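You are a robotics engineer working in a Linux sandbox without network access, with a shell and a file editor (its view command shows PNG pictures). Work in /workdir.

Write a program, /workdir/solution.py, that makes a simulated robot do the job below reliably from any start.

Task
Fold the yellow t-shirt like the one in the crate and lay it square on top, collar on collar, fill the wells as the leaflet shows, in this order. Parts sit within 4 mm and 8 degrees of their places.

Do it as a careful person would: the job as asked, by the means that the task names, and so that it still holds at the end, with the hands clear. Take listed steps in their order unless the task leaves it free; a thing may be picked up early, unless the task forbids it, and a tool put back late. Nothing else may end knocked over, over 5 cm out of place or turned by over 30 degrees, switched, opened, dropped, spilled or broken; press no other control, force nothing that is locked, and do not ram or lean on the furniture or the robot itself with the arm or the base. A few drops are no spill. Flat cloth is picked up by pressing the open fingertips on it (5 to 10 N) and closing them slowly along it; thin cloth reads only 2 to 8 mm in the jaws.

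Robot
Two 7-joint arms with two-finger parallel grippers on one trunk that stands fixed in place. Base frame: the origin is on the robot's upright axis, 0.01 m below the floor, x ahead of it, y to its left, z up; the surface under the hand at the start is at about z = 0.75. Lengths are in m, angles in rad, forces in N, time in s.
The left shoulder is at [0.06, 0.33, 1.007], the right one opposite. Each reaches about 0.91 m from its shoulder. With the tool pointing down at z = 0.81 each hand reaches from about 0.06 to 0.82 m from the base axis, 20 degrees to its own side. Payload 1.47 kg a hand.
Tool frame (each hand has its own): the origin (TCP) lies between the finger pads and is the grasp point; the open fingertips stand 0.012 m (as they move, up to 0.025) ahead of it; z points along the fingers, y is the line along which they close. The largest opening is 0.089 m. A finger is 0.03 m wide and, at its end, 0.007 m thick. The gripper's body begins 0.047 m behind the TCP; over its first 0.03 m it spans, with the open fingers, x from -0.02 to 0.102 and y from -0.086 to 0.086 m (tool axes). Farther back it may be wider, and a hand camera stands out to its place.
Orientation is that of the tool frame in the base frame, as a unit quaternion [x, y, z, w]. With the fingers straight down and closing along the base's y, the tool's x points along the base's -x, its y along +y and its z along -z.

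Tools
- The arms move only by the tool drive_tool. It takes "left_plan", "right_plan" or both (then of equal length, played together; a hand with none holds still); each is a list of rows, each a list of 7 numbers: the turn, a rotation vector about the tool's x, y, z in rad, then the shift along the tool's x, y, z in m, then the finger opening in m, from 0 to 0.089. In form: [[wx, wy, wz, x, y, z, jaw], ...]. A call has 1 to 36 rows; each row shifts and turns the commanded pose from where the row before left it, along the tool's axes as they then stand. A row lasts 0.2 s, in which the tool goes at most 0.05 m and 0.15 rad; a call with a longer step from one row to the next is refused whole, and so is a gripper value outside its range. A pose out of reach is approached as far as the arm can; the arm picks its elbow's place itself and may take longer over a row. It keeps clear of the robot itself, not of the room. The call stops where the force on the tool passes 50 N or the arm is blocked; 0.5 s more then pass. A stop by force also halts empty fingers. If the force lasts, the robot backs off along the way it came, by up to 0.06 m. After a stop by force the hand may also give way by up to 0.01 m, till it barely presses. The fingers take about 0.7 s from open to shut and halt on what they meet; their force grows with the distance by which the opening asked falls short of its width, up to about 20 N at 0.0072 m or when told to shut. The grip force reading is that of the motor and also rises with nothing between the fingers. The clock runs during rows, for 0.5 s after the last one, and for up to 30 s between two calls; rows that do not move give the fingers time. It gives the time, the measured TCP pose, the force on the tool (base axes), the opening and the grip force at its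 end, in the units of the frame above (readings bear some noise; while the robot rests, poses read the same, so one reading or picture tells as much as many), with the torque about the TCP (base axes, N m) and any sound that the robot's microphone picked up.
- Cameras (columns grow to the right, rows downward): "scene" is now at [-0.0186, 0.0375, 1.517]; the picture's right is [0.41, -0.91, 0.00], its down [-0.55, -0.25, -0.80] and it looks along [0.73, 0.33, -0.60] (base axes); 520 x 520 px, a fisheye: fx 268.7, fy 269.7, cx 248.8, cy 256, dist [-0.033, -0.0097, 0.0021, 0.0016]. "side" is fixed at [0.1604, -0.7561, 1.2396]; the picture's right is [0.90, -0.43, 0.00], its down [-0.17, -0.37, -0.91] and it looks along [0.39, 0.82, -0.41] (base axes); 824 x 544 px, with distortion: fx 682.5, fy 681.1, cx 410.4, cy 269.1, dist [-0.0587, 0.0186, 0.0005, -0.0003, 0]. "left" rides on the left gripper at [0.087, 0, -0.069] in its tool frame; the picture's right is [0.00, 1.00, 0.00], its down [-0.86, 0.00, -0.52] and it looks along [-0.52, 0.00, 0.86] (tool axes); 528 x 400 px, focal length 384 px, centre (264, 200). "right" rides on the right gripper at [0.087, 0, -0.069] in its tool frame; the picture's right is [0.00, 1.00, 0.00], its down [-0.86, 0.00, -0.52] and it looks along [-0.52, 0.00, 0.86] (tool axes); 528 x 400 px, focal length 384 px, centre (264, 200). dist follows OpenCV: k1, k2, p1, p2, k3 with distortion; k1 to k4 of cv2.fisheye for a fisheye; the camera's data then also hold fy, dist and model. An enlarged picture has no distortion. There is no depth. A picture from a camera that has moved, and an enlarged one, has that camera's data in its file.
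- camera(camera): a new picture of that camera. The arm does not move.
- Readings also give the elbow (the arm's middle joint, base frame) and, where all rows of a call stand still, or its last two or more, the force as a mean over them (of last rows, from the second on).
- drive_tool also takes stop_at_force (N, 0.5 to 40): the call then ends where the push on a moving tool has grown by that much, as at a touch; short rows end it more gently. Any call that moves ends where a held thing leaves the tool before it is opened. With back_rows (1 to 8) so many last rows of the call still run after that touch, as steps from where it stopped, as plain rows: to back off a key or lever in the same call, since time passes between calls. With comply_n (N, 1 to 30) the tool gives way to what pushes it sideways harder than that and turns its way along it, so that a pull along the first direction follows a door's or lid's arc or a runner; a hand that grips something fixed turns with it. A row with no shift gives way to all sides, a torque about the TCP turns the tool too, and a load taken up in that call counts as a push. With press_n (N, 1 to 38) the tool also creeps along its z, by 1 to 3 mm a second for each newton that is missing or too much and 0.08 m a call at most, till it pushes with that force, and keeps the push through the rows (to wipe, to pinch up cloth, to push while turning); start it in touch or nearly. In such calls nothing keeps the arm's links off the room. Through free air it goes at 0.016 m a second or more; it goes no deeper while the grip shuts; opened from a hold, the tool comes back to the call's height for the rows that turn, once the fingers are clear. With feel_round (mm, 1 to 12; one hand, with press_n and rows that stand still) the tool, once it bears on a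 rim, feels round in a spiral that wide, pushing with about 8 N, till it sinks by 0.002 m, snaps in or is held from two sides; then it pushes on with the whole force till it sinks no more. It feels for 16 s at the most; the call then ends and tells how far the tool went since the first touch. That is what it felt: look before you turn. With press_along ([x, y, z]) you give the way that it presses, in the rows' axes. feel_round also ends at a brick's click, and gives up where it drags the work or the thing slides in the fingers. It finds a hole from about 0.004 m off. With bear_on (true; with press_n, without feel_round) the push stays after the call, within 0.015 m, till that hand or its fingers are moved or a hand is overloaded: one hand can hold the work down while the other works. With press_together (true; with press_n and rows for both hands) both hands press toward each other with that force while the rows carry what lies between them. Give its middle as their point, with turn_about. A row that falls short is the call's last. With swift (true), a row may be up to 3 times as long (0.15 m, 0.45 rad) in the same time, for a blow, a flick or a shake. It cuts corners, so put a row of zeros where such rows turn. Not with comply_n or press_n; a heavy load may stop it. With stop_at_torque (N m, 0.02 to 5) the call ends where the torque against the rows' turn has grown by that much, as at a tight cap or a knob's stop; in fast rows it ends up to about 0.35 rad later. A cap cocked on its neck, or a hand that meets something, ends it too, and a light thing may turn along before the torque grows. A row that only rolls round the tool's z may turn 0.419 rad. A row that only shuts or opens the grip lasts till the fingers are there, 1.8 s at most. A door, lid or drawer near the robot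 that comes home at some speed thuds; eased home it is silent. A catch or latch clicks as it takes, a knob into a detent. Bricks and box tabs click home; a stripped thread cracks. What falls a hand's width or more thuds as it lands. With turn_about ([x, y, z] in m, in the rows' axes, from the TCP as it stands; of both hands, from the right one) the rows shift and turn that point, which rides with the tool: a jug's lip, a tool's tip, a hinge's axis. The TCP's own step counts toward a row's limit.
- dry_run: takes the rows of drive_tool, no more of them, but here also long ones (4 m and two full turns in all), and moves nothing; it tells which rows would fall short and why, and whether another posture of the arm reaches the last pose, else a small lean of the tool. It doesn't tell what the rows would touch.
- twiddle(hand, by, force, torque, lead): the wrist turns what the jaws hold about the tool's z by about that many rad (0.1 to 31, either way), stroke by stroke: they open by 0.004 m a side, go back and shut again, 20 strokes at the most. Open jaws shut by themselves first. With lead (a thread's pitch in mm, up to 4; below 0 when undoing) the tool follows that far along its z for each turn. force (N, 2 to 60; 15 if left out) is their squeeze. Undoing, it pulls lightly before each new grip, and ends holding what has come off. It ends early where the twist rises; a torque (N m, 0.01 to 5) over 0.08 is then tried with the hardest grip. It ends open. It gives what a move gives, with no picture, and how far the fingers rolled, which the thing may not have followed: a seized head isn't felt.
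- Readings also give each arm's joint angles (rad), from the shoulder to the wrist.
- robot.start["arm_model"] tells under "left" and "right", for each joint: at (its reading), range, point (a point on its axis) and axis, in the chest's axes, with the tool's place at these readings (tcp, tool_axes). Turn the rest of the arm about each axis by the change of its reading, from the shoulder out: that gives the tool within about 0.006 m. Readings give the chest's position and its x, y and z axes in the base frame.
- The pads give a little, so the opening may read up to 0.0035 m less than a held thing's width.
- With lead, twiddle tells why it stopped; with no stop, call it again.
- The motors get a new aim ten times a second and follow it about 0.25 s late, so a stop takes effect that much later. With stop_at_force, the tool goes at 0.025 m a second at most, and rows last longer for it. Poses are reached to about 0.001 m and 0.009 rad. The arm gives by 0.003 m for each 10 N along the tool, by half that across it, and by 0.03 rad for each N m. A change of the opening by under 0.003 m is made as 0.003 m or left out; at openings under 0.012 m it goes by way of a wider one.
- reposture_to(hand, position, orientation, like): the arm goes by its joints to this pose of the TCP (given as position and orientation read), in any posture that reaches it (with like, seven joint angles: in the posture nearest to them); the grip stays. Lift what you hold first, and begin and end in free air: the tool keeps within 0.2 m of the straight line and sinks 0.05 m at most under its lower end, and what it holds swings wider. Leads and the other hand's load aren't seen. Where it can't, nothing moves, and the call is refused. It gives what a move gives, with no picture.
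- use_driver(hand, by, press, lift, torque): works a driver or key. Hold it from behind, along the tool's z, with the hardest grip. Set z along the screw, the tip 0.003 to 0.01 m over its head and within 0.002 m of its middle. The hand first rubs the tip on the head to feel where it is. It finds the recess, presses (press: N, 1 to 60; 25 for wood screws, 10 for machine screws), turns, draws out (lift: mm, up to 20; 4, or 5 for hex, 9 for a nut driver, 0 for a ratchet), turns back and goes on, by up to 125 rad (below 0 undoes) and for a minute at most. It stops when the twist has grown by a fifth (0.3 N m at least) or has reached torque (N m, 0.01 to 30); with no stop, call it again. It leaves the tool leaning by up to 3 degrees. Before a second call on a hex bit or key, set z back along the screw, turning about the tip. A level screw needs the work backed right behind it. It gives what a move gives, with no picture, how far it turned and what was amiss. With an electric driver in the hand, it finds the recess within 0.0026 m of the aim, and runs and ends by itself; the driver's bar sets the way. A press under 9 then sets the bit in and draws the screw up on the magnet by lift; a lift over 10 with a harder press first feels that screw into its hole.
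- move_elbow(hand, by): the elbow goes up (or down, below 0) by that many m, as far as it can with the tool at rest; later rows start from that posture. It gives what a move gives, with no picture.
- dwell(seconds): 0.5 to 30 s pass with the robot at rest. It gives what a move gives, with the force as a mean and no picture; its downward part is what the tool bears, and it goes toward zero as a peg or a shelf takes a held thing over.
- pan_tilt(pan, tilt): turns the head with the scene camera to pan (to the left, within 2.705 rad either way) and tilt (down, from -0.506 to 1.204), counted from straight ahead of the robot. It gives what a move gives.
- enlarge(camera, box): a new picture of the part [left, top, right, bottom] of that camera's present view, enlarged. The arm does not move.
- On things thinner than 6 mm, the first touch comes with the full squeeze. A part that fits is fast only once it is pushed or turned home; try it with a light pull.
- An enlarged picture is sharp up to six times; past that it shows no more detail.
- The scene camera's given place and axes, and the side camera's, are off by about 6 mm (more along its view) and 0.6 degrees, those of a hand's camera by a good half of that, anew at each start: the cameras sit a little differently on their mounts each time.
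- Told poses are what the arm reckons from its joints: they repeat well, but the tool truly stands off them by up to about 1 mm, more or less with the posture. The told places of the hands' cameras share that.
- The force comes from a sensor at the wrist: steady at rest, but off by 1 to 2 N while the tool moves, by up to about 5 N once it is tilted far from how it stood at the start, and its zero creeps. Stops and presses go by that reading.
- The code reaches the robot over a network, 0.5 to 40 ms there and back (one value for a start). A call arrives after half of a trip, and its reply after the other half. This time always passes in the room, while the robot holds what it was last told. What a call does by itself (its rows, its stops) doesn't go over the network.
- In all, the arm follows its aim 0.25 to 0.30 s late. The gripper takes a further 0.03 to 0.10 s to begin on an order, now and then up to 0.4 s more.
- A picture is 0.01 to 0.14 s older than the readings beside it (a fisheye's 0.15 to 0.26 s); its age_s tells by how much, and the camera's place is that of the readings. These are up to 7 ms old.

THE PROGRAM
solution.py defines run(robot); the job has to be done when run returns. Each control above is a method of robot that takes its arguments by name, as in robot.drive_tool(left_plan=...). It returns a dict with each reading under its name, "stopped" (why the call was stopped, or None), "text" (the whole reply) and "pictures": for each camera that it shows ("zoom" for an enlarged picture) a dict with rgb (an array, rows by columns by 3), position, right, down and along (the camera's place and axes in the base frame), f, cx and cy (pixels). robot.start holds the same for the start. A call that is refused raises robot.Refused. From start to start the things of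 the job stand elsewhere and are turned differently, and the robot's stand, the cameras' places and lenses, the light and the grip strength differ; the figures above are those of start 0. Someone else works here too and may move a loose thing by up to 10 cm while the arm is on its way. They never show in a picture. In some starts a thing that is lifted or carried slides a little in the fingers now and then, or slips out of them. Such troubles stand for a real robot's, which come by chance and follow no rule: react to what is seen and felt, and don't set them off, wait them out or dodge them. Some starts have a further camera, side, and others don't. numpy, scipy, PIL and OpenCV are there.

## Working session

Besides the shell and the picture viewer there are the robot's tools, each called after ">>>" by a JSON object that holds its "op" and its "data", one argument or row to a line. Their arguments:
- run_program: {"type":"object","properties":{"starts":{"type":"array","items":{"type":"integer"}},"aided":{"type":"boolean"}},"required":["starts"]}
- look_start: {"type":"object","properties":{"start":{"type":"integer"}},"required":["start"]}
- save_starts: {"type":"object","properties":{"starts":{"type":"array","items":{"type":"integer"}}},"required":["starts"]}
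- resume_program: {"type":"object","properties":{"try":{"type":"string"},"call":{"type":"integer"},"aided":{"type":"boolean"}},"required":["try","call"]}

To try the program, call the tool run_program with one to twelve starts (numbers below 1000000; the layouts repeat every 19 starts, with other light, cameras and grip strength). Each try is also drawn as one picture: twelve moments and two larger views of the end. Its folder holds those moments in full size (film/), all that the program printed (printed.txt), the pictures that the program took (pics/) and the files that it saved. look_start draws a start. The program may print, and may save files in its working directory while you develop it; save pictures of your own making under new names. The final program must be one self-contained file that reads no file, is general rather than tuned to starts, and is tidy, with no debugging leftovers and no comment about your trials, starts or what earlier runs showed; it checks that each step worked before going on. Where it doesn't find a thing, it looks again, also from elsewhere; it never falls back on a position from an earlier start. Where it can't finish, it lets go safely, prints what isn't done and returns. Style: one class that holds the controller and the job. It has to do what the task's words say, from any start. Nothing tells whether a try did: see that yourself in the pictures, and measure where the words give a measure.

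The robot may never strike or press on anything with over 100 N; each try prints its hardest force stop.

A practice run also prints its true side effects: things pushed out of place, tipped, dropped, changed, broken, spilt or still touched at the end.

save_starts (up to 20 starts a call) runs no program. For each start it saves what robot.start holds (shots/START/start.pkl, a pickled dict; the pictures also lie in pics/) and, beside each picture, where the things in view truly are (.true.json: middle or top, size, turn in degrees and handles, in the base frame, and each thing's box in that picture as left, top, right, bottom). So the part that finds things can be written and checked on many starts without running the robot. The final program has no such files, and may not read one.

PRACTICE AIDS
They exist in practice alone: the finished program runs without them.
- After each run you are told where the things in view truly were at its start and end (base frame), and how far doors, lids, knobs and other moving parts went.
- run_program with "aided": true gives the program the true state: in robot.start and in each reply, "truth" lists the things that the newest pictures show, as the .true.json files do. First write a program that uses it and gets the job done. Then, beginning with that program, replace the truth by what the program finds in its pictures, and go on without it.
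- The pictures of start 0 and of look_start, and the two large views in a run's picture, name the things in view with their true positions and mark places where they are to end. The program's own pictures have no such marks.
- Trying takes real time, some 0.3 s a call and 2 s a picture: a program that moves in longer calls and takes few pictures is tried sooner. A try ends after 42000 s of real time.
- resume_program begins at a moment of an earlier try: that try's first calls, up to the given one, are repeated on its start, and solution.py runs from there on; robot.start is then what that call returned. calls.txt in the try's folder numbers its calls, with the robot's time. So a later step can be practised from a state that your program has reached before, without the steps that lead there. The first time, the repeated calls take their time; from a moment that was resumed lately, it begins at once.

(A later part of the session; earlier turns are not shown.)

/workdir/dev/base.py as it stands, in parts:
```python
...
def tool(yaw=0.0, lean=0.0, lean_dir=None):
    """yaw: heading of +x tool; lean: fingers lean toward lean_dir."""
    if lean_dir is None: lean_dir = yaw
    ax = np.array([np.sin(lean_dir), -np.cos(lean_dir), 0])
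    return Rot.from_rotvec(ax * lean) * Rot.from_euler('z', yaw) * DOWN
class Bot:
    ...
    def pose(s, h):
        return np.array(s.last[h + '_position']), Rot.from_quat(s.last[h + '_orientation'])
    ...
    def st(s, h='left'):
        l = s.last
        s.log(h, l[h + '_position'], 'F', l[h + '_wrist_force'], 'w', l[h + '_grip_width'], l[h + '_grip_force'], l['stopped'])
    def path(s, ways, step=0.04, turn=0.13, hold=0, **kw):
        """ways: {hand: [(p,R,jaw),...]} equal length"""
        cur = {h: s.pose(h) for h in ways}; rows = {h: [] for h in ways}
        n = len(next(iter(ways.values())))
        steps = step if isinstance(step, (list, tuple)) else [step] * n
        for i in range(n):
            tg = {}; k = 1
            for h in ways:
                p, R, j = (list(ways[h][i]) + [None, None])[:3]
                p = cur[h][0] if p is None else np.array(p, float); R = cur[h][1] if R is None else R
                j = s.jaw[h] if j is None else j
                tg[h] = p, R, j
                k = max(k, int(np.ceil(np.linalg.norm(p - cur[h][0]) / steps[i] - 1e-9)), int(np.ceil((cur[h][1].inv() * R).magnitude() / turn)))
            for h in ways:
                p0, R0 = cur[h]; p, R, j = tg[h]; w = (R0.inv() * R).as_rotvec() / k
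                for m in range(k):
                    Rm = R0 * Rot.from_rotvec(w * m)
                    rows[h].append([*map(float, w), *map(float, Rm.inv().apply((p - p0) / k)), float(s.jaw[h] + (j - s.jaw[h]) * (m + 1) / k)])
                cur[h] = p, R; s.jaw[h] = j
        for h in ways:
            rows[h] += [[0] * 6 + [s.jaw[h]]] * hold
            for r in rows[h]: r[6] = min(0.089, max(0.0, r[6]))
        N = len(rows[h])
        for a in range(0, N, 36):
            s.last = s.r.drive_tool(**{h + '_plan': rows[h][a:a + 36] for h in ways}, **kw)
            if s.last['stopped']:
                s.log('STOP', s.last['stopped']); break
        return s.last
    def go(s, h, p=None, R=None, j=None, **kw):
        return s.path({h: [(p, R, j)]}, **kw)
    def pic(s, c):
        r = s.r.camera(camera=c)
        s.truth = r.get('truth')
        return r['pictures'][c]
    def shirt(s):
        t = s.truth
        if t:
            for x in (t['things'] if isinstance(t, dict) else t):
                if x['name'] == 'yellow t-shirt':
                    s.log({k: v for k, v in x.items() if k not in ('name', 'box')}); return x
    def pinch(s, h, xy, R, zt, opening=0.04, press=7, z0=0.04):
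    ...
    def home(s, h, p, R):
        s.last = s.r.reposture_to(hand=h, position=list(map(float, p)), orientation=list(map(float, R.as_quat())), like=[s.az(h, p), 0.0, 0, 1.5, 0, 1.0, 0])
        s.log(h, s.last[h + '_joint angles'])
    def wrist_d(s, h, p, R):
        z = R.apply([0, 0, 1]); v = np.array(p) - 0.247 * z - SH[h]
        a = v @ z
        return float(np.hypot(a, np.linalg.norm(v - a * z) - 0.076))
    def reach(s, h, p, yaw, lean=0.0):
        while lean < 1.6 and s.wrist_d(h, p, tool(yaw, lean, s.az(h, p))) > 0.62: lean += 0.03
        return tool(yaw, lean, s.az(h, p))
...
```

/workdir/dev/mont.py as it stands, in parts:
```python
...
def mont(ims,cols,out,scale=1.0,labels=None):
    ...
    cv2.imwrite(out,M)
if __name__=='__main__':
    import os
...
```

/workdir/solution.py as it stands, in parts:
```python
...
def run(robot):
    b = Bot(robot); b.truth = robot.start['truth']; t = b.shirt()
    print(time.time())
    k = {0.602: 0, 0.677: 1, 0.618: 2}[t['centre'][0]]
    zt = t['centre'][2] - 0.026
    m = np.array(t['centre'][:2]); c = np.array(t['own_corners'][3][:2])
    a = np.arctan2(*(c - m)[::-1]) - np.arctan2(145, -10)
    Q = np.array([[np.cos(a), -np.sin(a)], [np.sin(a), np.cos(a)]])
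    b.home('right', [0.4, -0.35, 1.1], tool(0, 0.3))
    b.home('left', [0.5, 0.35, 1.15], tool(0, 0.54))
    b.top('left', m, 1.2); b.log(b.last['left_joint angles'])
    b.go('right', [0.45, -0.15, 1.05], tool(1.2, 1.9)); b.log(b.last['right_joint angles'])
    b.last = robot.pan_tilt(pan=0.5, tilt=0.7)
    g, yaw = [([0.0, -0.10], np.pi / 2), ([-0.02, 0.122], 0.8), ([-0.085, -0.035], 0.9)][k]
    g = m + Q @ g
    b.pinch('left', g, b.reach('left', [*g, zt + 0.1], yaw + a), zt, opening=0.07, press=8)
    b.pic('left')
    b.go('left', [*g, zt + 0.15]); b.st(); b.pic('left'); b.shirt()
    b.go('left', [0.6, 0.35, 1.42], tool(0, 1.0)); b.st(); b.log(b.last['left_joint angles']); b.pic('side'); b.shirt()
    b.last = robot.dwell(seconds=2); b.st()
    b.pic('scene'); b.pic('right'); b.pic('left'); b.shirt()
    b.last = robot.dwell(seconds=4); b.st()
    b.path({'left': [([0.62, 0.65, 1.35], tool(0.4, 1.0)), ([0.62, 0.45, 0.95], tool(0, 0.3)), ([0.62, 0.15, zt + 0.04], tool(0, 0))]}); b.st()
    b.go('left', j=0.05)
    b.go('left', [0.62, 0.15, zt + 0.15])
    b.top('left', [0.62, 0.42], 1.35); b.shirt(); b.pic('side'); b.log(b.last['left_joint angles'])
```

View /workdir/tmp/a.png

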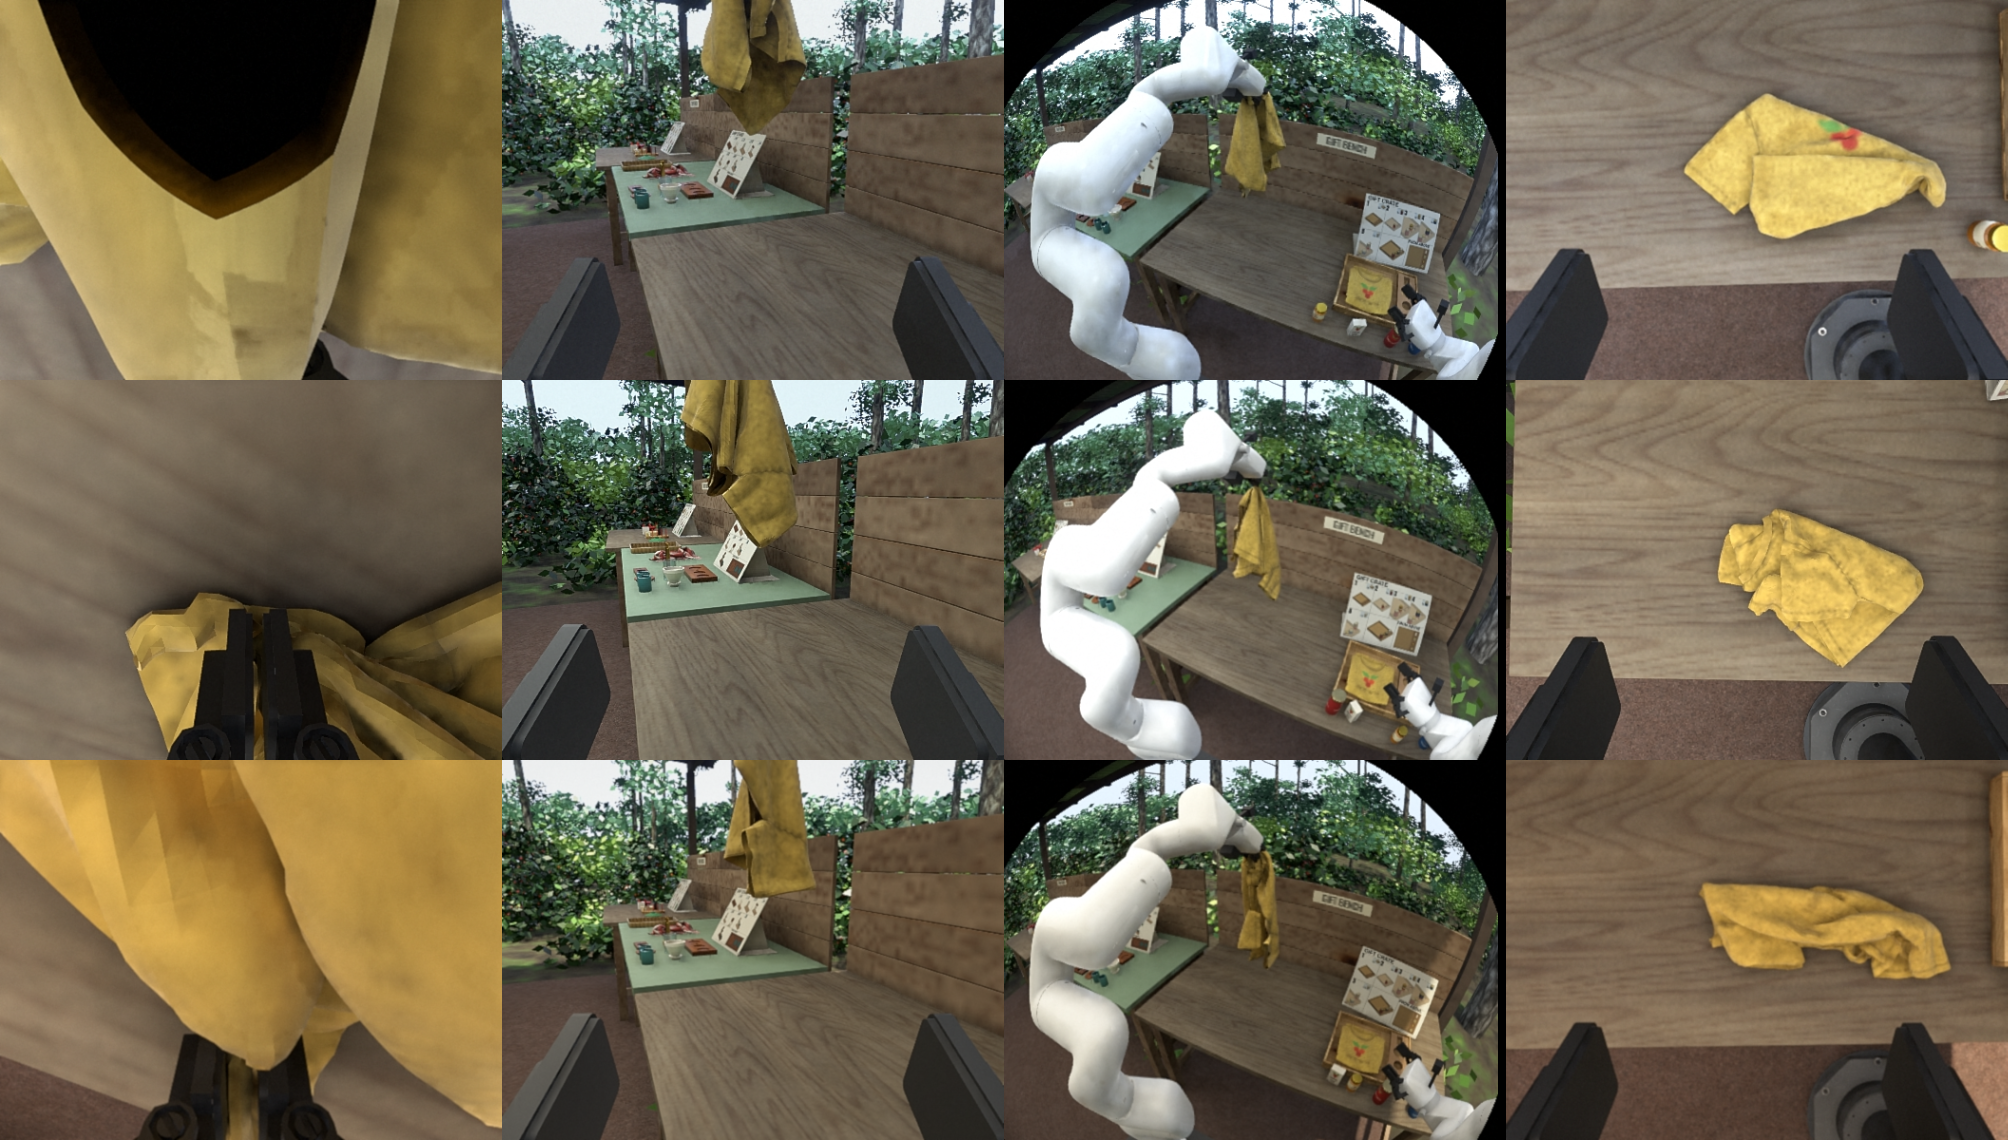

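```bash
cd /workdir; cat > dev/cam.py <<'E'
import json, glob, pickle
import numpy as np, cv2
def load(path):
    d = json.load(open(path[:-4] + '.json'))
    d = {k: (np.array(v) if isinstance(v, list) else v) for k, v in d.items()}
    d['rgb'] = cv2.imread(path)[:, :, ::-1].copy()
    return d
def project(pic, P):
    d = np.asarray(P, float) - pic['position']
    x, y, z = d @ pic['right'], d @ pic['down'], d @ pic['along']
    if pic.get('model') == 'fisheye':
        r = np.hypot(x, y) + 1e-12; t = np.arctan2(r, z); k = pic['dist']
        s = t * (1 + k[0] * t**2 + k[1] * t**4 + k[2] * t**6 + k[3] * t**8) / r
        u, v = x * s, y * s
    else:
        z = np.maximum(z, 1e-6); u, v = x / z, y / z
        if pic.get('model') == 'radial':
            k = pic['dist']; r2 = np.minimum(u * u + v * v, 1); s = 1 + k[0] * r2 + k[1] * r2**2
            u, v = u * s, v * s
    return np.stack([pic['f'] * u + pic['cx'], pic.get('fy', pic['f']) * v + pic['cy']], -1)
def ortho(pic, z, x0, x1, y0, y1, res):
    xs = np.arange(x1, x0, -res); ys = np.arange(y1, y0, -res)
    X, Y = np.meshgrid(xs, ys, indexing='ij')
    uv = project(pic, np.stack([X, Y, np.zeros_like(X) + z], -1)).astype(np.float32) - 0.5
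    return cv2.remap(pic['rgb'], uv[..., 0], uv[..., 1], cv2.INTER_LINEAR), np.stack([X, Y], -1)
def yellow(rgb):
    h = cv2.cvtColor(cv2.GaussianBlur(rgb, (0, 0), 0.8), cv2.COLOR_RGB2HSV)
    m = ((h[..., 0] >= 16) & (h[..., 0] <= 33) & (h[..., 1] > 118) & (h[..., 2] > 40)).astype(np.uint8)
    m = cv2.morphologyEx(m, cv2.MORPH_OPEN, np.ones((3, 3)))
    cs, _ = cv2.findContours(m, cv2.RETR_EXTERNAL, cv2.CHAIN_APPROX_NONE)
    m = np.zeros_like(m); cv2.drawContours(m, [max(cs, key=cv2.contourArea)], -1, 1, -1)
    return m
E
cat > dev/truth.py <<'E'
import json,glob
def truth(i):
    T={}
    for f in glob.glob(f'/workdir/shots/{i}/pics/*.true.json'):
        for t in json.load(open(f))['things']: T[t['name']]=t
    return T
E
python3 - <<'E'
import sys;sys.path.insert(0,'dev')
from cam import *;from mont import mont;from truth import truth
L=[]
for i in range(20):
    d=pickle.load(open(f'shots/{i}/start.pkl','rb'));T=truth(i)
    z=T['coffee tin']['foot_top_z'][0]
    r=0.005
    im,_=ortho(d['pictures']['scene'],z,-0.2,1.4,-0.8,1.4,r); im=im[:,:,::-1].copy()
    px=lambda x,y:(int((1.4-y)/r),int((1.4-x)/r))
    for y in (0.33,-0.33): cv2.circle(im,px(0.06,y),int(0.8/r),(0,0,255),1)
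    cv2.circle(im,px(*T['yellow t-shirt']['centre'][:2]),5,(255,0,0),-1)
    L.append(im)
mont(L,5,'tmp/a.png',0.9,list(range(20)))
E
```

```text
(no output)
```

View /workdir/tmp/a.png

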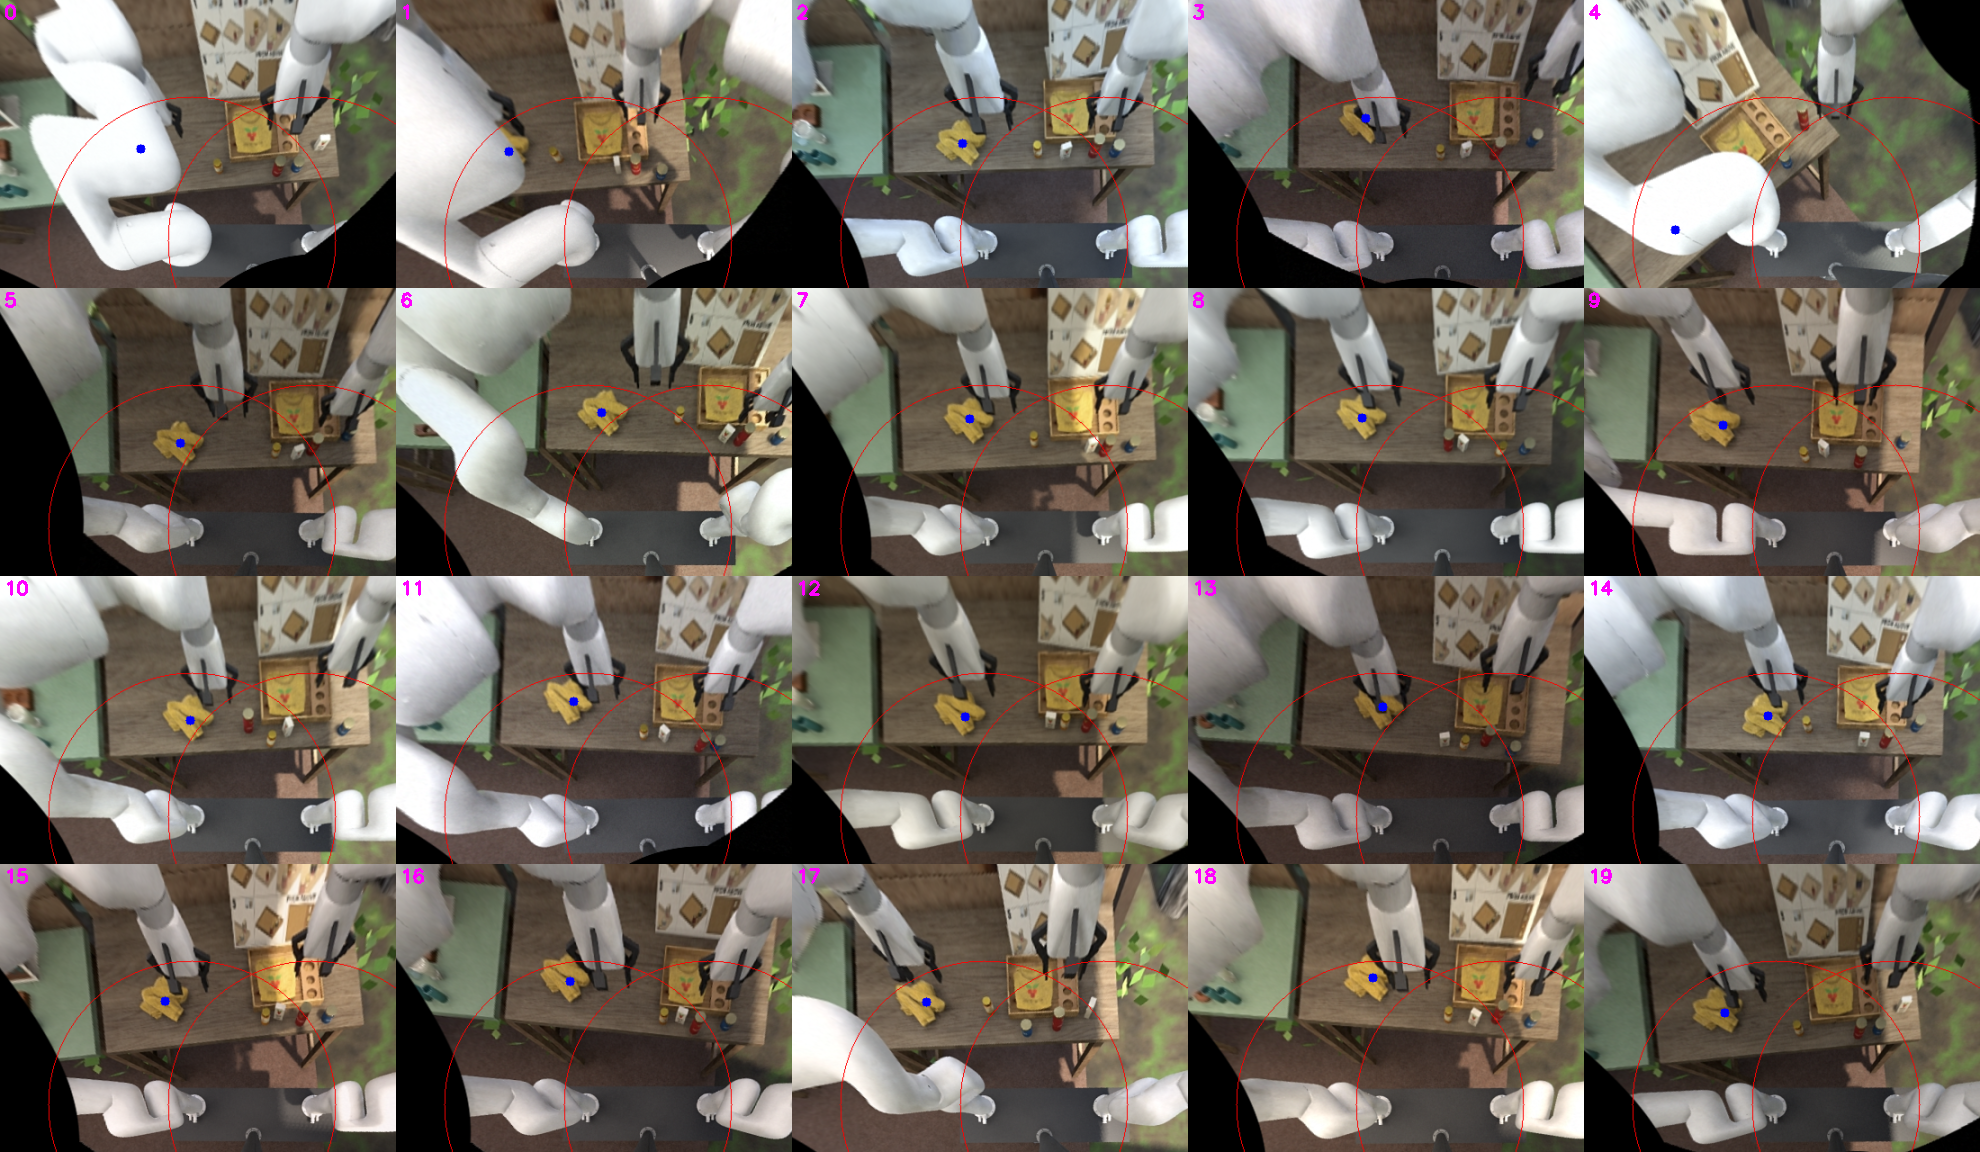

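```bash
cd /workdir; cat >> dev/base.py <<'E'
    def things(s):
        return {x['name']: x for x in s.truth}
    def frame(s):
        import sys, os
        sys.path.insert(0, '/workdir/dev')
        from truth import truth
        s.start = int(os.getcwd().split('start')[-1].split('_')[0])
        T = truth(s.start % 19 or 19)
        s.pic('scene')
        c = T['gift crate']; s.a = np.radians(c['yaw'] + 90)
        s.zt = [x for x in s.r.start['truth'] + s.truth if x['name'] in ('coffee tin', 'honey jar', 'soap carton')][0]['foot_top_z'][0]
        s.ev = np.array([np.cos(s.a), np.sin(s.a)]); s.eu = np.array([-np.sin(s.a), np.cos(s.a)])
        s.o = np.array(c['centre'][:2]) + 0.185 * s.eu - 0.29 * s.ev
    def W(s, u, v, z=None):
        p = s.o + u * s.eu + v * s.ev
        return p if z is None else np.array([*p, s.zt + z])
    def tip(s, w):
        return 0.012 + np.sqrt(0.055**2 - (w / 2 - 0.009)**2) - 0.042
    def tcp(s, xy, z, yaw, w=0.0, h='left', lean=0.0):
        """pose that puts the lowest fingertip point at height z over the table"""
        R = s.reach(h, [*xy, s.zt + max(z, 0.04) + 0.024], yaw, lean)
        low = abs(R.apply([0.015, 0, 0])[2]) + abs(R.apply([0, w / 2 + 0.004, 0])[2])
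        return np.array([*xy, s.zt + z + low]) - R.apply([0, 0, s.tip(w)]), R
    def nip(s, xy, yaw, w=0.05, h='left', z0=0.02, extra=0.001, lift=0.02):
        s.path({h: [(*s.tcp(xy, 0.10, yaw, w, h), w), s.tcp(xy, z0, yaw, w, h)]})
        s.go(h, s.tcp(xy, -0.003, yaw, w, h)[0], stop_at_force=4, step=0.005); s.st(h)
        p, R = s.pose(h); f = s.last[h + '_wrist_force'][2]
        p = p - [0, 0, extra + max(0, 4 - f) * 0.0003]
        ways = [(p, R, w)] + [(p + [0, 0, s.tip(x) - s.tip(w)], R, x) for x in np.linspace(w, 0, 6)[1:]]
        s.path({h: ways}); s.st(h)
        return s.last[h + '_grip_width']
    def views(s, xy, name, n=3):
        out = []
        for du, dv, z in [(0, 0, 0.62), (0.07, 0, 0.56), (-0.07, 0, 0.56), (0, 0.07, 0.52)][:n]:
            c = np.array([*(np.array(xy) + du * s.eu + (dv - 0.06) * s.ev), s.zt + z])
            lean = 0.543
            while s.wrist_d('left', c - tool(s.a, lean).apply([0.087, 0, -0.069]), tool(s.a, lean)) > 0.62:
                c[:2] -= 0.01 * s.ev; lean += 0.01 / z
            R = tool(s.a, lean)
            s.go('left', c - R.apply([0.087, 0, -0.069]), R, 0.089)
            out.append(s.pic('left'))
        t = s.shirt()
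        import pickle
        pickle.dump(dict(pics=out, truth=t, zt=s.zt, o=s.o, a=s.a), open(name + '.pkl', 'wb'))
        return out[0], t
    def outline(s, pic):
        im, XY = ortho(pic, s.zt + 0.005, 0.3, 1.0, s.o[1] + 0.01, s.o[1] + 0.85, 0.002)
        m = yellow(im)
        return XY[m > 0]
def wrap(a, per=np.pi):
    return (a + per / 2) % per - per / 2
def ang(v):
    return float(np.arctan2(v[1], v[0]))
def unit(v):
    v = np.asarray(v, float); return v / np.linalg.norm(v)
E
sed -i "s/s.log('STOP', s.last\['stopped'\]); break/s.log('STOP', s.last['stopped'][:90]) if 'asked' not in s.last['stopped'] else 0; break/; s/l\[h + '_grip_force'\], l\['stopped'\])/l[h + '_grip_force'])/; s/if k not in ('name', 'box')/if k not in ('name', 'box', 'corners')/" dev/base.py
cat > dev/tail.py <<'E'
_run = run
def run(robot):
    import sys, traceback
    out = sys.stdout
    sys.stdout = open('log.txt', 'w')
    try:
        _run(robot)
    except Exception:
        traceback.print_exc(file=sys.stdout); traceback.print_exc(file=out, limit=-2)
    finally:
        sys.stdout.close(); sys.stdout = out
E
cat > dev/e3.py <<'E'
def run(robot):
    b = Bot(robot); b.frame(); b.truth = robot.start['truth']; t = b.shirt()
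    k = [3, 5, 8, 11, 12, 13, 15, 16, 18, 24, 27, 30].index(b.start)
    m = np.array(t['centre'][:2]); c = np.array(t['own_corners'][3][:2])
    a = ang(c - m) - np.arctan2(145, -10)
    Q = np.array([[np.cos(a), -np.sin(a)], [np.sin(a), np.cos(a)]])
    b.home('right', [0.4, -0.35, 1.1], tool(0, 0.3))
    b.home('left', [0.5, 0.35, 1.15], tool(0, 0.54))
    b.views(m, 's0', 4)
    b.last = robot.pan_tilt(pan=0.6, tilt=0.7)
    g, yaw = [([0.012, -0.115], np.pi / 2), ([-0.10, -0.015], 0.7), ([-0.012, 0.135], 0.0)][k % 3]
    along = (k // 3) % 2; fast = k // 6
    g = m + Q @ g; yaw = wrap(yaw + a); L = 0.48
    for i in range(3):
        if b.nip(g, yaw, 0.06 if i == 0 else 0.05, z0=0.03 if i == 0 else 0.015) > 0.0008:
            b.path({'left': [b.tcp(g, 0.1, yaw), b.tcp(b.W(0.72, 0.2), L + 0.02, yaw)]}, step=0.049); b.st()
            b.pic('scene'); b.shirt()
            b.path({'left': [b.tcp(b.W(0.72 - L / 2, 0.2), L / 2, yaw), b.tcp(b.W(0.72 - L, 0.2), 0.04, yaw), b.tcp(b.W(0.1, 0.2), 0.015, yaw)]}, **(dict(step=0.14, turn=0.4, swift=True) if fast else dict(step=0.049))); b.st()
        p, R = b.pose('left')
        b.path({'left': [(p, R, 0.03), (p + [0, 0, 0.1], R, 0.04)]})
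        pic, t = b.views(b.W(0.4, 0.2), 's%d' % (i + 1), 4)
        P = b.outline(pic)
        e = P[np.argmax(np.linalg.norm(P - b.W(0.1, 0.2), axis=1))]
        d = unit(e - P[np.linalg.norm(P - e, axis=1) < 0.05].mean(0))
        g = e - d * (0.015 if along else 0.022); yaw = wrap(ang(d) + (np.pi / 2 if along else 0)); L = 0.58
E
cat dev/cam.py dev/base.py dev/e3.py dev/tail.py > solution.py
```

```text
(no output)
```

>>> {"op": "run_program", "data": {
  "starts": [3,5,8,11,12,13,15,16,18,24,27,30],
  "aided": true
}}

```text
start 3: the program ran to its end; ended at 100 s after 57 calls; force stops 0; side effects: none; picture: runs/005_start3/film.png
truly, at the start (base frame, m): yellow t-shirt middle [0.744, 0.413, 0.765], its own corners (two of the hem, then the upper outer ends) [[0.687, 0.395, 0.744], [0.718, 0.439, 0.74], [0.75, 0.378, 0.74], [0.757, 0.558, 0.746]], the middle of its top edge [0.787, 0.447, 0.74], 20% lying open; coffee tin middle [0.545, -0.289, 0.786], turned 40.0 degrees; honey jar middle [0.542, 0.006, 0.771], turned -80.0 degrees; nut tin middle [0.617, -0.496, 0.767], turned 163.0 degrees; soap carton middle [0.553, -0.129, 0.774], turned -69.0 degrees; gift crate middle [0.762, -0.231, 0.757], turned -91.0 degrees; folded yellow t-shirt middle [0.76, -0.182, 0.757], turned -91.0 degrees
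truly, at the end (base frame, m): yellow t-shirt middle [0.674, 0.294, 0.754], its own corners (two of the hem, then the upper outer ends) [[0.784, 0.262, 0.77], [0.711, 0.015, 0.744], [0.729, 0.372, 0.762], [0.637, 0.482, 0.74]], the middle of its top edge [0.682, 0.427, 0.751], 39% lying open; coffee tin middle [0.545, -0.289, 0.786], turned 40.0 degrees; honey jar middle [0.542, 0.006, 0.771], turned -80.0 degrees; nut tin middle [0.617, -0.496, 0.767], turned 163.0 degrees; soap carton middle [0.553, -0.129, 0.774], turned -69.0 degrees

start 5: the program ran to its end; ended at 104 s after 57 calls; force stops 0; side effects: none; picture: runs/005_start5/film.png
truly, at the start (base frame, m): yellow t-shirt middle [0.538, 0.395, 0.775], its own corners (two of the hem, then the upper outer ends) [[0.483, 0.374, 0.754], [0.511, 0.419, 0.751], [0.547, 0.361, 0.75], [0.542, 0.541, 0.756]], the middle of its top edge [0.58, 0.431, 0.751], 21% lying open; coffee tin middle [0.506, -0.328, 0.796], turned 65.0 degrees; honey jar middle [0.484, -0.128, 0.781], turned -164.0 degrees; nut tin middle [0.595, -0.529, 0.777], turned 84.0 degrees; soap carton middle [0.477, -0.244, 0.784], turned -68.0 degrees; folded yellow t-shirt middle [0.708, -0.233, 0.767], turned -88.0 degrees; gift crate middle [0.713, -0.282, 0.767], turned -87.0 degrees
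truly, at the end (base frame, m): yellow t-shirt middle [0.572, 0.153, 0.766], its own corners (two of the hem, then the upper outer ends) [[0.591, -0.008, 0.766], [0.592, 0.009, 0.781], [0.571, 0.204, 0.75], [0.653, 0.272, 0.754]], the middle of its top edge [0.556, 0.365, 0.755], 32% lying open; coffee tin middle [0.506, -0.328, 0.796], turned 65.0 degrees; honey jar middle [0.484, -0.128, 0.781], turned -164.0 degrees; nut tin middle [0.595, -0.529, 0.777], turned 84.0 degrees; soap carton middle [0.477, -0.244, 0.784], turned -68.0 degrees

start 8: the program ran to its end; ended at 111 s after 57 calls; force stops 0; side effects: none; picture: runs/005_start8/film.png
truly, at the start (base frame, m): yellow t-shirt middle [0.677, 0.432, 0.76], its own corners (two of the hem, then the upper outer ends) [[0.619, 0.421, 0.739], [0.654, 0.462, 0.735], [0.68, 0.398, 0.734], [0.706, 0.576, 0.74]], the middle of its top edge [0.724, 0.462, 0.735], 20% lying open; coffee tin middle [0.507, -0.034, 0.781], turned 165.0 degrees; honey jar middle [0.474, -0.312, 0.766], turned 176.0 degrees; nut tin middle [0.489, -0.451, 0.761], turned 61.0 degrees; soap carton middle [0.504, -0.11, 0.768], turned -134.0 degrees; folded yellow t-shirt middle [0.704, -0.153, 0.752], turned -92.0 degrees; gift crate middle [0.706, -0.203, 0.751], turned -91.0 degrees
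truly, at the end (base frame, m): yellow t-shirt middle [0.634, 0.295, 0.747], its own corners (two of the hem, then the upper outer ends) [[0.589, 0.105, 0.759], [0.704, 0.256, 0.76], [0.712, 0.44, 0.734], [0.572, 0.428, 0.751]], the middle of its top edge [0.528, 0.451, 0.736], 33% lying open; coffee tin middle [0.507, -0.034, 0.781], turned 165.0 degrees; honey jar middle [0.474, -0.312, 0.766], turned 176.0 degrees; nut tin middle [0.489, -0.451, 0.761], turned 61.0 degrees; soap carton middle [0.504, -0.11, 0.768], turned -134.0 degrees

start 11: the program ran to its end; ended at 109 s after 57 calls; force stops 0; side effects: none; picture: runs/005_start11/film.png
truly, at the start (base frame, m): yellow t-shirt middle [0.705, 0.412, 0.764], its own corners (two of the hem, then the upper outer ends) [[0.645, 0.411, 0.744], [0.687, 0.445, 0.74], [0.702, 0.378, 0.739], [0.758, 0.549, 0.745]], the middle of its top edge [0.757, 0.433, 0.74], 20% lying open; coffee tin middle [0.44, -0.295, 0.785], turned 148.0 degrees; honey jar middle [0.51, 0.01, 0.77], turned 116.0 degrees; nut tin middle [0.447, -0.385, 0.766], turned 163.0 degrees; soap carton middle [0.498, -0.098, 0.773], turned 44.0 degrees; folded yellow t-shirt middle [0.703, -0.184, 0.756], turned -94.0 degrees; gift crate middle [0.703, -0.234, 0.756], turned -94.0 degrees
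truly, at the end (base frame, m): yellow t-shirt middle [0.671, 0.304, 0.754], its own corners (two of the hem, then the upper outer ends) [[0.67, 0.553, 0.743], [0.697, 0.386, 0.763], [0.603, 0.045, 0.74], [0.649, 0.457, 0.743]], the middle of its top edge [0.573, 0.268, 0.74], 39% lying open; coffee tin middle [0.44, -0.295, 0.785], turned 148.0 degrees; honey jar middle [0.51, 0.01, 0.77], turned 116.0 degrees; nut tin middle [0.447, -0.385, 0.766], turned 163.0 degrees; soap carton middle [0.498, -0.098, 0.773], turned 44.0 degrees

start 12: the program ran to its end; ended at 102 s after 57 calls; force stops 0; side effects: none; picture: runs/005_start12/film.png
truly, at the start (base frame, m): yellow t-shirt middle [0.618, 0.437, 0.761], its own corners (two of the hem, then the upper outer ends) [[0.559, 0.428, 0.74], [0.597, 0.467, 0.737], [0.619, 0.402, 0.736], [0.654, 0.578, 0.742]], the middle of its top edge [0.667, 0.463, 0.737], 20% lying open; coffee tin middle [0.539, -0.23, 0.782], turned -155.0 degrees; honey jar middle [0.549, -0.112, 0.767], turned 104.0 degrees; nut tin middle [0.532, -0.397, 0.763], turned -76.0 degrees; soap carton middle [0.554, -0.036, 0.77], turned 80.0 degrees; gift crate middle [0.748, -0.157, 0.753], turned -90.0 degrees; folded yellow t-shirt middle [0.744, -0.108, 0.753], turned -90.0 degrees
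truly, at the end (base frame, m): yellow t-shirt middle [0.666, 0.404, 0.751], its own corners (two of the hem, then the upper outer ends) [[0.6, 0.312, 0.738], [0.599, 0.201, 0.738], [0.672, 0.5, 0.772], [0.784, 0.539, 0.74]], the middle of its top edge [0.603, 0.567, 0.74], 39% lying open; coffee tin middle [0.539, -0.23, 0.782], turned -155.0 degrees; honey jar middle [0.549, -0.112, 0.767], turned 104.0 degrees; nut tin middle [0.532, -0.397, 0.763], turned -76.0 degrees; soap carton middle [0.554, -0.036, 0.77], turned 80.0 degrees

start 13: the program ran to its end; ended at 107 s after 57 calls; force stops 0; side effects: none; picture: runs/005_start13/film.png
truly, at the start (base frame, m): yellow t-shirt middle [0.67, 0.317, 0.764], its own corners (two of the hem, then the upper outer ends) [[0.611, 0.313, 0.743], [0.65, 0.349, 0.74], [0.669, 0.282, 0.739], [0.715, 0.456, 0.745]], the middle of its top edge [0.72, 0.341, 0.74], 21% lying open; coffee tin middle [0.466, -0.247, 0.785], turned -179.0 degrees; honey jar middle [0.444, -0.131, 0.77], turned -75.0 degrees; nut tin middle [0.41, -0.386, 0.766], turned -109.0 degrees; soap carton middle [0.461, -0.025, 0.773], turned 100.0 degrees; folded yellow t-shirt middle [0.664, -0.228, 0.756], turned -96.0 degrees; gift crate middle [0.663, -0.278, 0.756], turned -95.0 degrees
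truly, at the end (base frame, m): yellow t-shirt middle [0.623, 0.213, 0.752], its own corners (two of the hem, then the upper outer ends) [[0.667, 0.406, 0.769], [0.626, 0.449, 0.741], [0.563, 0.334, 0.754], [0.642, 0.132, 0.786]], the middle of its top edge [0.534, 0.059, 0.74], 40% lying open; coffee tin middle [0.466, -0.247, 0.785], turned -179.0 degrees; honey jar middle [0.444, -0.131, 0.77], turned -75.0 degrees; nut tin middle [0.41, -0.386, 0.766], turned -109.0 degrees; soap carton middle [0.461, -0.025, 0.773], turned 100.0 degrees; gift crate middle [0.663, -0.278, 0.756], turned -95.0 degrees

start 15: the program ran to its end; ended at 100 s after 57 calls; force stops 0; side effects: none; picture: runs/005_start15/film.png
truly, at the start (base frame, m): yellow t-shirt middle [0.639, 0.482, 0.775], its own corners (two of the hem, then the upper outer ends) [[0.589, 0.449, 0.754], [0.607, 0.5, 0.75], [0.655, 0.451, 0.75], [0.612, 0.625, 0.756]], the middle of its top edge [0.672, 0.527, 0.75], 20% lying open; coffee tin middle [0.524, -0.252, 0.796], turned -132.0 degrees; honey jar middle [0.527, -0.062, 0.781], turned 51.0 degrees; nut tin middle [0.542, -0.396, 0.777], turned 108.0 degrees; soap carton middle [0.551, -0.134, 0.784], turned -106.0 degrees; folded yellow t-shirt middle [0.741, -0.117, 0.767], turned -84.0 degrees; gift crate middle [0.75, -0.166, 0.767], turned -84.0 degrees
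truly, at the end (base frame, m): yellow t-shirt middle [0.602, 0.341, 0.762], its own corners (two of the hem, then the upper outer ends) [[0.631, 0.3, 0.758], [0.659, 0.113, 0.786], [0.67, 0.438, 0.757], [0.564, 0.543, 0.757]], the middle of its top edge [0.614, 0.514, 0.751], 36% lying open; coffee tin middle [0.524, -0.252, 0.796], turned -132.0 degrees; honey jar middle [0.527, -0.062, 0.781], turned 51.0 degrees; nut tin middle [0.542, -0.396, 0.777], turned 108.0 degrees; soap carton middle [0.551, -0.134, 0.784], turned -106.0 degrees

start 16: the program ran to its end; ended at 94 s after 57 calls; force stops 0; side effects: none; picture: runs/005_start16/film.png
truly, at the start (base frame, m): yellow t-shirt middle [0.749, 0.433, 0.762], its own corners (two of the hem, then the upper outer ends) [[0.69, 0.421, 0.741], [0.726, 0.462, 0.737], [0.752, 0.398, 0.736], [0.777, 0.576, 0.742]], the middle of its top edge [0.796, 0.462, 0.737], 20% lying open; coffee tin middle [0.473, -0.254, 0.783], turned 105.0 degrees; honey jar middle [0.522, -0.085, 0.768], turned -67.0 degrees; nut tin middle [0.495, -0.425, 0.763], turned 93.0 degrees; soap carton middle [0.525, -0.177, 0.77], turned -113.0 degrees; folded yellow t-shirt middle [0.721, -0.213, 0.754], turned -96.0 degrees; gift crate middle [0.718, -0.262, 0.753], turned -96.0 degrees
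truly, at the end (base frame, m): yellow t-shirt middle [0.663, 0.219, 0.748], its own corners (two of the hem, then the upper outer ends) [[0.67, 0.032, 0.777], [0.651, -0.045, 0.737], [0.683, 0.284, 0.736], [0.812, 0.325, 0.738]], the middle of its top edge [0.665, 0.44, 0.737], 36% lying open; coffee tin middle [0.473, -0.254, 0.783], turned 105.0 degrees; honey jar middle [0.522, -0.085, 0.768], turned -67.0 degrees; nut tin middle [0.495, -0.425, 0.763], turned 93.0 degrees; soap carton middle [0.525, -0.177, 0.77], turned -113.0 degrees

start 18: the program ran to its end; ended at 101 s after 57 calls; force stops 0; side effects: none; picture: runs/005_start18/film.png
truly, at the start (base frame, m): yellow t-shirt middle [0.765, 0.374, 0.758], its own corners (two of the hem, then the upper outer ends) [[0.713, 0.346, 0.737], [0.734, 0.395, 0.733], [0.778, 0.342, 0.733], [0.75, 0.519, 0.739]], the middle of its top edge [0.801, 0.416, 0.733], 20% lying open; coffee tin middle [0.542, -0.307, 0.779], turned -84.0 degrees; honey jar middle [0.545, -0.045, 0.764], turned -33.0 degrees; nut tin middle [0.521, -0.49, 0.76], turned -94.0 degrees; soap carton middle [0.53, -0.183, 0.767], turned 57.0 degrees; gift crate middle [0.75, -0.266, 0.75], turned -95.0 degrees; folded yellow t-shirt middle [0.751, -0.216, 0.75], turned -95.0 degrees
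truly, at the end (base frame, m): yellow t-shirt middle [0.72, 0.255, 0.743], its own corners (two of the hem, then the upper outer ends) [[0.735, 0.332, 0.736], [0.645, 0.516, 0.736], [0.793, 0.456, 0.743], [0.662, 0.013, 0.745]], the middle of its top edge [0.716, 0.227, 0.748], 44% lying open; coffee tin middle [0.542, -0.307, 0.779], turned -84.0 degrees; honey jar middle [0.545, -0.045, 0.764], turned -33.0 degrees; nut tin middle [0.521, -0.49, 0.76], turned -94.0 degrees; soap carton middle [0.53, -0.183, 0.767], turned 57.0 degrees

start 24: the program ran to its end; ended at 90 s after 57 calls; force stops 0; side effects: none; picture: runs/005_start24/film.png
truly, at the start (base frame, m): yellow t-shirt middle [0.538, 0.395, 0.77], its own corners (two of the hem, then the upper outer ends) [[0.483, 0.374, 0.749], [0.511, 0.419, 0.745], [0.547, 0.361, 0.745], [0.542, 0.541, 0.751]], the middle of its top edge [0.58, 0.431, 0.745], 21% lying open; coffee tin middle [0.506, -0.328, 0.791], turned 65.0 degrees; honey jar middle [0.484, -0.128, 0.776], turned -164.0 degrees; nut tin middle [0.595, -0.529, 0.772], turned 84.0 degrees; soap carton middle [0.477, -0.244, 0.779], turned -68.0 degrees; gift crate middle [0.713, -0.282, 0.762], turned -87.0 degrees; folded yellow t-shirt middle [0.708, -0.233, 0.762], turned -88.0 degrees
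truly, at the end (base frame, m): yellow t-shirt middle [0.588, 0.267, 0.759], its own corners (two of the hem, then the upper outer ends) [[0.564, 0.244, 0.777], [0.607, 0.002, 0.762], [0.52, 0.345, 0.753], [0.664, 0.442, 0.752]], the middle of its top edge [0.578, 0.456, 0.756], 37% lying open; coffee tin middle [0.506, -0.328, 0.791], turned 65.0 degrees; honey jar middle [0.484, -0.128, 0.776], turned -164.0 degrees; nut tin middle [0.595, -0.529, 0.772], turned 84.0 degrees; soap carton middle [0.477, -0.244, 0.779], turned -68.0 degrees

start 27: the program ran to its end; ended at 104 s after 57 calls; force stops 0; side effects: none; picture: runs/005_start27/film.png
truly, at the start (base frame, m): yellow t-shirt middle [0.677, 0.432, 0.768], its own corners (two of the hem, then the upper outer ends) [[0.619, 0.421, 0.748], [0.654, 0.462, 0.744], [0.68, 0.398, 0.743], [0.706, 0.576, 0.749]], the middle of its top edge [0.724, 0.462, 0.744], 20% lying open; coffee tin middle [0.507, -0.034, 0.789], turned 165.0 degrees; honey jar middle [0.474, -0.312, 0.774], turned 176.0 degrees; nut tin middle [0.489, -0.451, 0.77], turned 61.0 degrees; soap carton middle [0.504, -0.11, 0.777], turned -134.0 degrees; gift crate middle [0.706, -0.203, 0.76], turned -91.0 degrees; folded yellow t-shirt middle [0.704, -0.153, 0.76], turned -92.0 degrees
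truly, at the end (base frame, m): yellow t-shirt middle [0.629, 0.36, 0.753], its own corners (two of the hem, then the upper outer ends) [[0.608, 0.112, 0.755], [0.592, 0.339, 0.774], [0.677, 0.573, 0.747], [0.717, 0.44, 0.765]], the middle of its top edge [0.628, 0.526, 0.748], 42% lying open; coffee tin middle [0.507, -0.034, 0.789], turned 165.0 degrees; honey jar middle [0.474, -0.312, 0.774], turned 176.0 degrees; nut tin middle [0.489, -0.451, 0.77], turned 61.0 degrees; soap carton middle [0.504, -0.11, 0.777], turned -134.0 degrees

start 30: the program ran to its end; ended at 105 s after 57 calls; force stops 0; side effects: none; picture: runs/005_start30/film.png
truly, at the start (base frame, m): yellow t-shirt middle [0.705, 0.412, 0.76], its own corners (two of the hem, then the upper outer ends) [[0.645, 0.411, 0.74], [0.687, 0.445, 0.736], [0.702, 0.378, 0.735], [0.758, 0.549, 0.741]], the middle of its top edge [0.757, 0.433, 0.736], 20% lying open; coffee tin middle [0.44, -0.295, 0.782], turned 148.0 degrees; honey jar middle [0.51, 0.01, 0.767], turned 116.0 degrees; nut tin middle [0.447, -0.385, 0.762], turned 163.0 degrees; soap carton middle [0.498, -0.098, 0.769], turned 44.0 degrees; folded yellow t-shirt middle [0.703, -0.184, 0.752], turned -94.0 degrees; gift crate middle [0.703, -0.234, 0.752], turned -94.0 degrees
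truly, at the end (base frame, m): yellow t-shirt middle [0.652, 0.338, 0.746], its own corners (two of the hem, then the upper outer ends) [[0.638, 0.045, 0.758], [0.719, 0.336, 0.751], [0.688, 0.44, 0.736], [0.626, 0.418, 0.767]], the middle of its top edge [0.662, 0.514, 0.745], 38% lying open; coffee tin middle [0.44, -0.295, 0.782], turned 148.0 degrees; honey jar middle [0.51, 0.01, 0.767], turned 116.0 degrees; nut tin middle [0.447, -0.385, 0.762], turned 163.0 degrees; soap carton middle [0.498, -0.098, 0.769], turned 44.0 degrees
```

```bash
cd /workdir; for s in 3 5 8 11 12 13 15 16 18 24 27 30; do echo $s $(stat -c %y runs/005_start$s/s0.pkl | cut -c12-19) $(tail -1 runs/005_start$s/log.txt | cut -c1-12) $(grep -o 'w 0.0[01][0-9]*' runs/005_start$s/log.txt | tr -d 'w\n'); done; cat > dev/show.py <<'E'
import sys,os;sys.path.insert(0,'/workdir/dev')
from cam import *;from mont import mont
def view(f,res=0.002,marks=True,v0=-0.03,v1=0.47,k=0):
    if not os.path.exists(f): return np.zeros((10,10,3),np.uint8)
    d=pickle.load(open(f,'rb'));o=d['o']+0.4*np.array([-np.sin(d['a']),0])
    x1,y1=o[0]+v1,o[1]+0.8
    im,_=ortho(d['pics'][k],d['zt']+0.005,o[0]+v0,x1,o[1]+0.02,y1,res);im=im[:,:,::-1].copy()
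    t=d.get('truth')
    if t and marks:
        for p,n in zip(t['own_corners']+[t['neck']],['H0','H1','S0','S1','N']):
            q=(int((y1-p[1])/res),int((x1-p[0])/res))
            cv2.circle(im,q,3,(255,0,0),-1);cv2.putText(im,'%s:%d'%(n,(p[2]-d['zt'])*1000),(q[0]+3,q[1]),0,0.35,(255,0,0),1)
        cv2.putText(im,'%.2f'%t['lies_open'],(im.shape[1]-40,14),0,0.5,(255,255,255),1)
    return im
if __name__=='__main__':
    run=sys.argv[1];starts=sys.argv[2].split(',');names=sys.argv[3].split(',');cols=int(sys.argv[4]);res=float(sys.argv[5]);v1=float(sys.argv[6]) if len(sys.argv)>6 else 0.47
    mont([view(f'/workdir/runs/{run}_start{s}/{n}.pkl',res,v1=v1) for s in starts for n in names],cols,'/workdir/tmp/a.png',1,[f'{s} {n}' for s in starts for n in names])
E
python3 dev/show.py 005 3,5,8,11,12,13,15,16,18,24,27,30 s1,s2,s3 6 0.0022 0.42
```

```text
3 21:54:52 [618|99.6] { 0.0038 0.0038 0.0038 0.0038 0.0038 0.0038 0.0032 0.0032 0.0032
5 21:55:10 [767|104.3] 0.0025 0.0025 0.0025 0.0047 0.0047 0.0044 0.0072 0.0072 0.0068
8 21:54:52 [757|111.4] 0.0027 0.0027 0.0023 0.0039 0.0035 0.0035 0.0047 0.0043 0.0043
11 21:55:11 [762|109.1] 0.004 0.004 0.004 0.0029 0.0029 0.0029 0.004 0.0035 0.0035
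12 21:55:11 [727|102.2] 0.0023 0.0023 0.0023 0.0034 0.003 0.003 0.0087 0.0027 0.0027
13 21:55:11 [739|106.8] 0.0027 0.0024 0.0024 0.0041 0.0027 0.0027 0.0048 0.0044 0.0041
15 21:54:53 [626|99.9] { 0.0044 0.0044 0.0044 0.0041 0.0041 0.0041 0.0037 0.0037 0.0037
16 21:54:51 [696|93.5] { 0.0029 0.0029 0.0029 0.0061 0.0058 0.0058 0.0045 0.0038 0.0035
18 21:55:10 [655|100.5] 0.0028 0.0028 0.0023 0.0044 0.0039 0.0039 0.0037 0.0037 0.0037
24 21:54:52 [609|90.0] { 0.0043 0.0043 0.004 0.0026 0.0026 0.0026 0.0036 0.0036 0.0036
27 21:55:12 [724|104.5] 0.0029 0.0029 0.0029 0.0029 0.0029 0.0029 0.0041 0.0036 0.0036
30 21:54:52 [719|104.5] 0.0024 0.0024 0.0024 0.0065 0.0029 0.0029 0.0029 0.0024 0.0024
```

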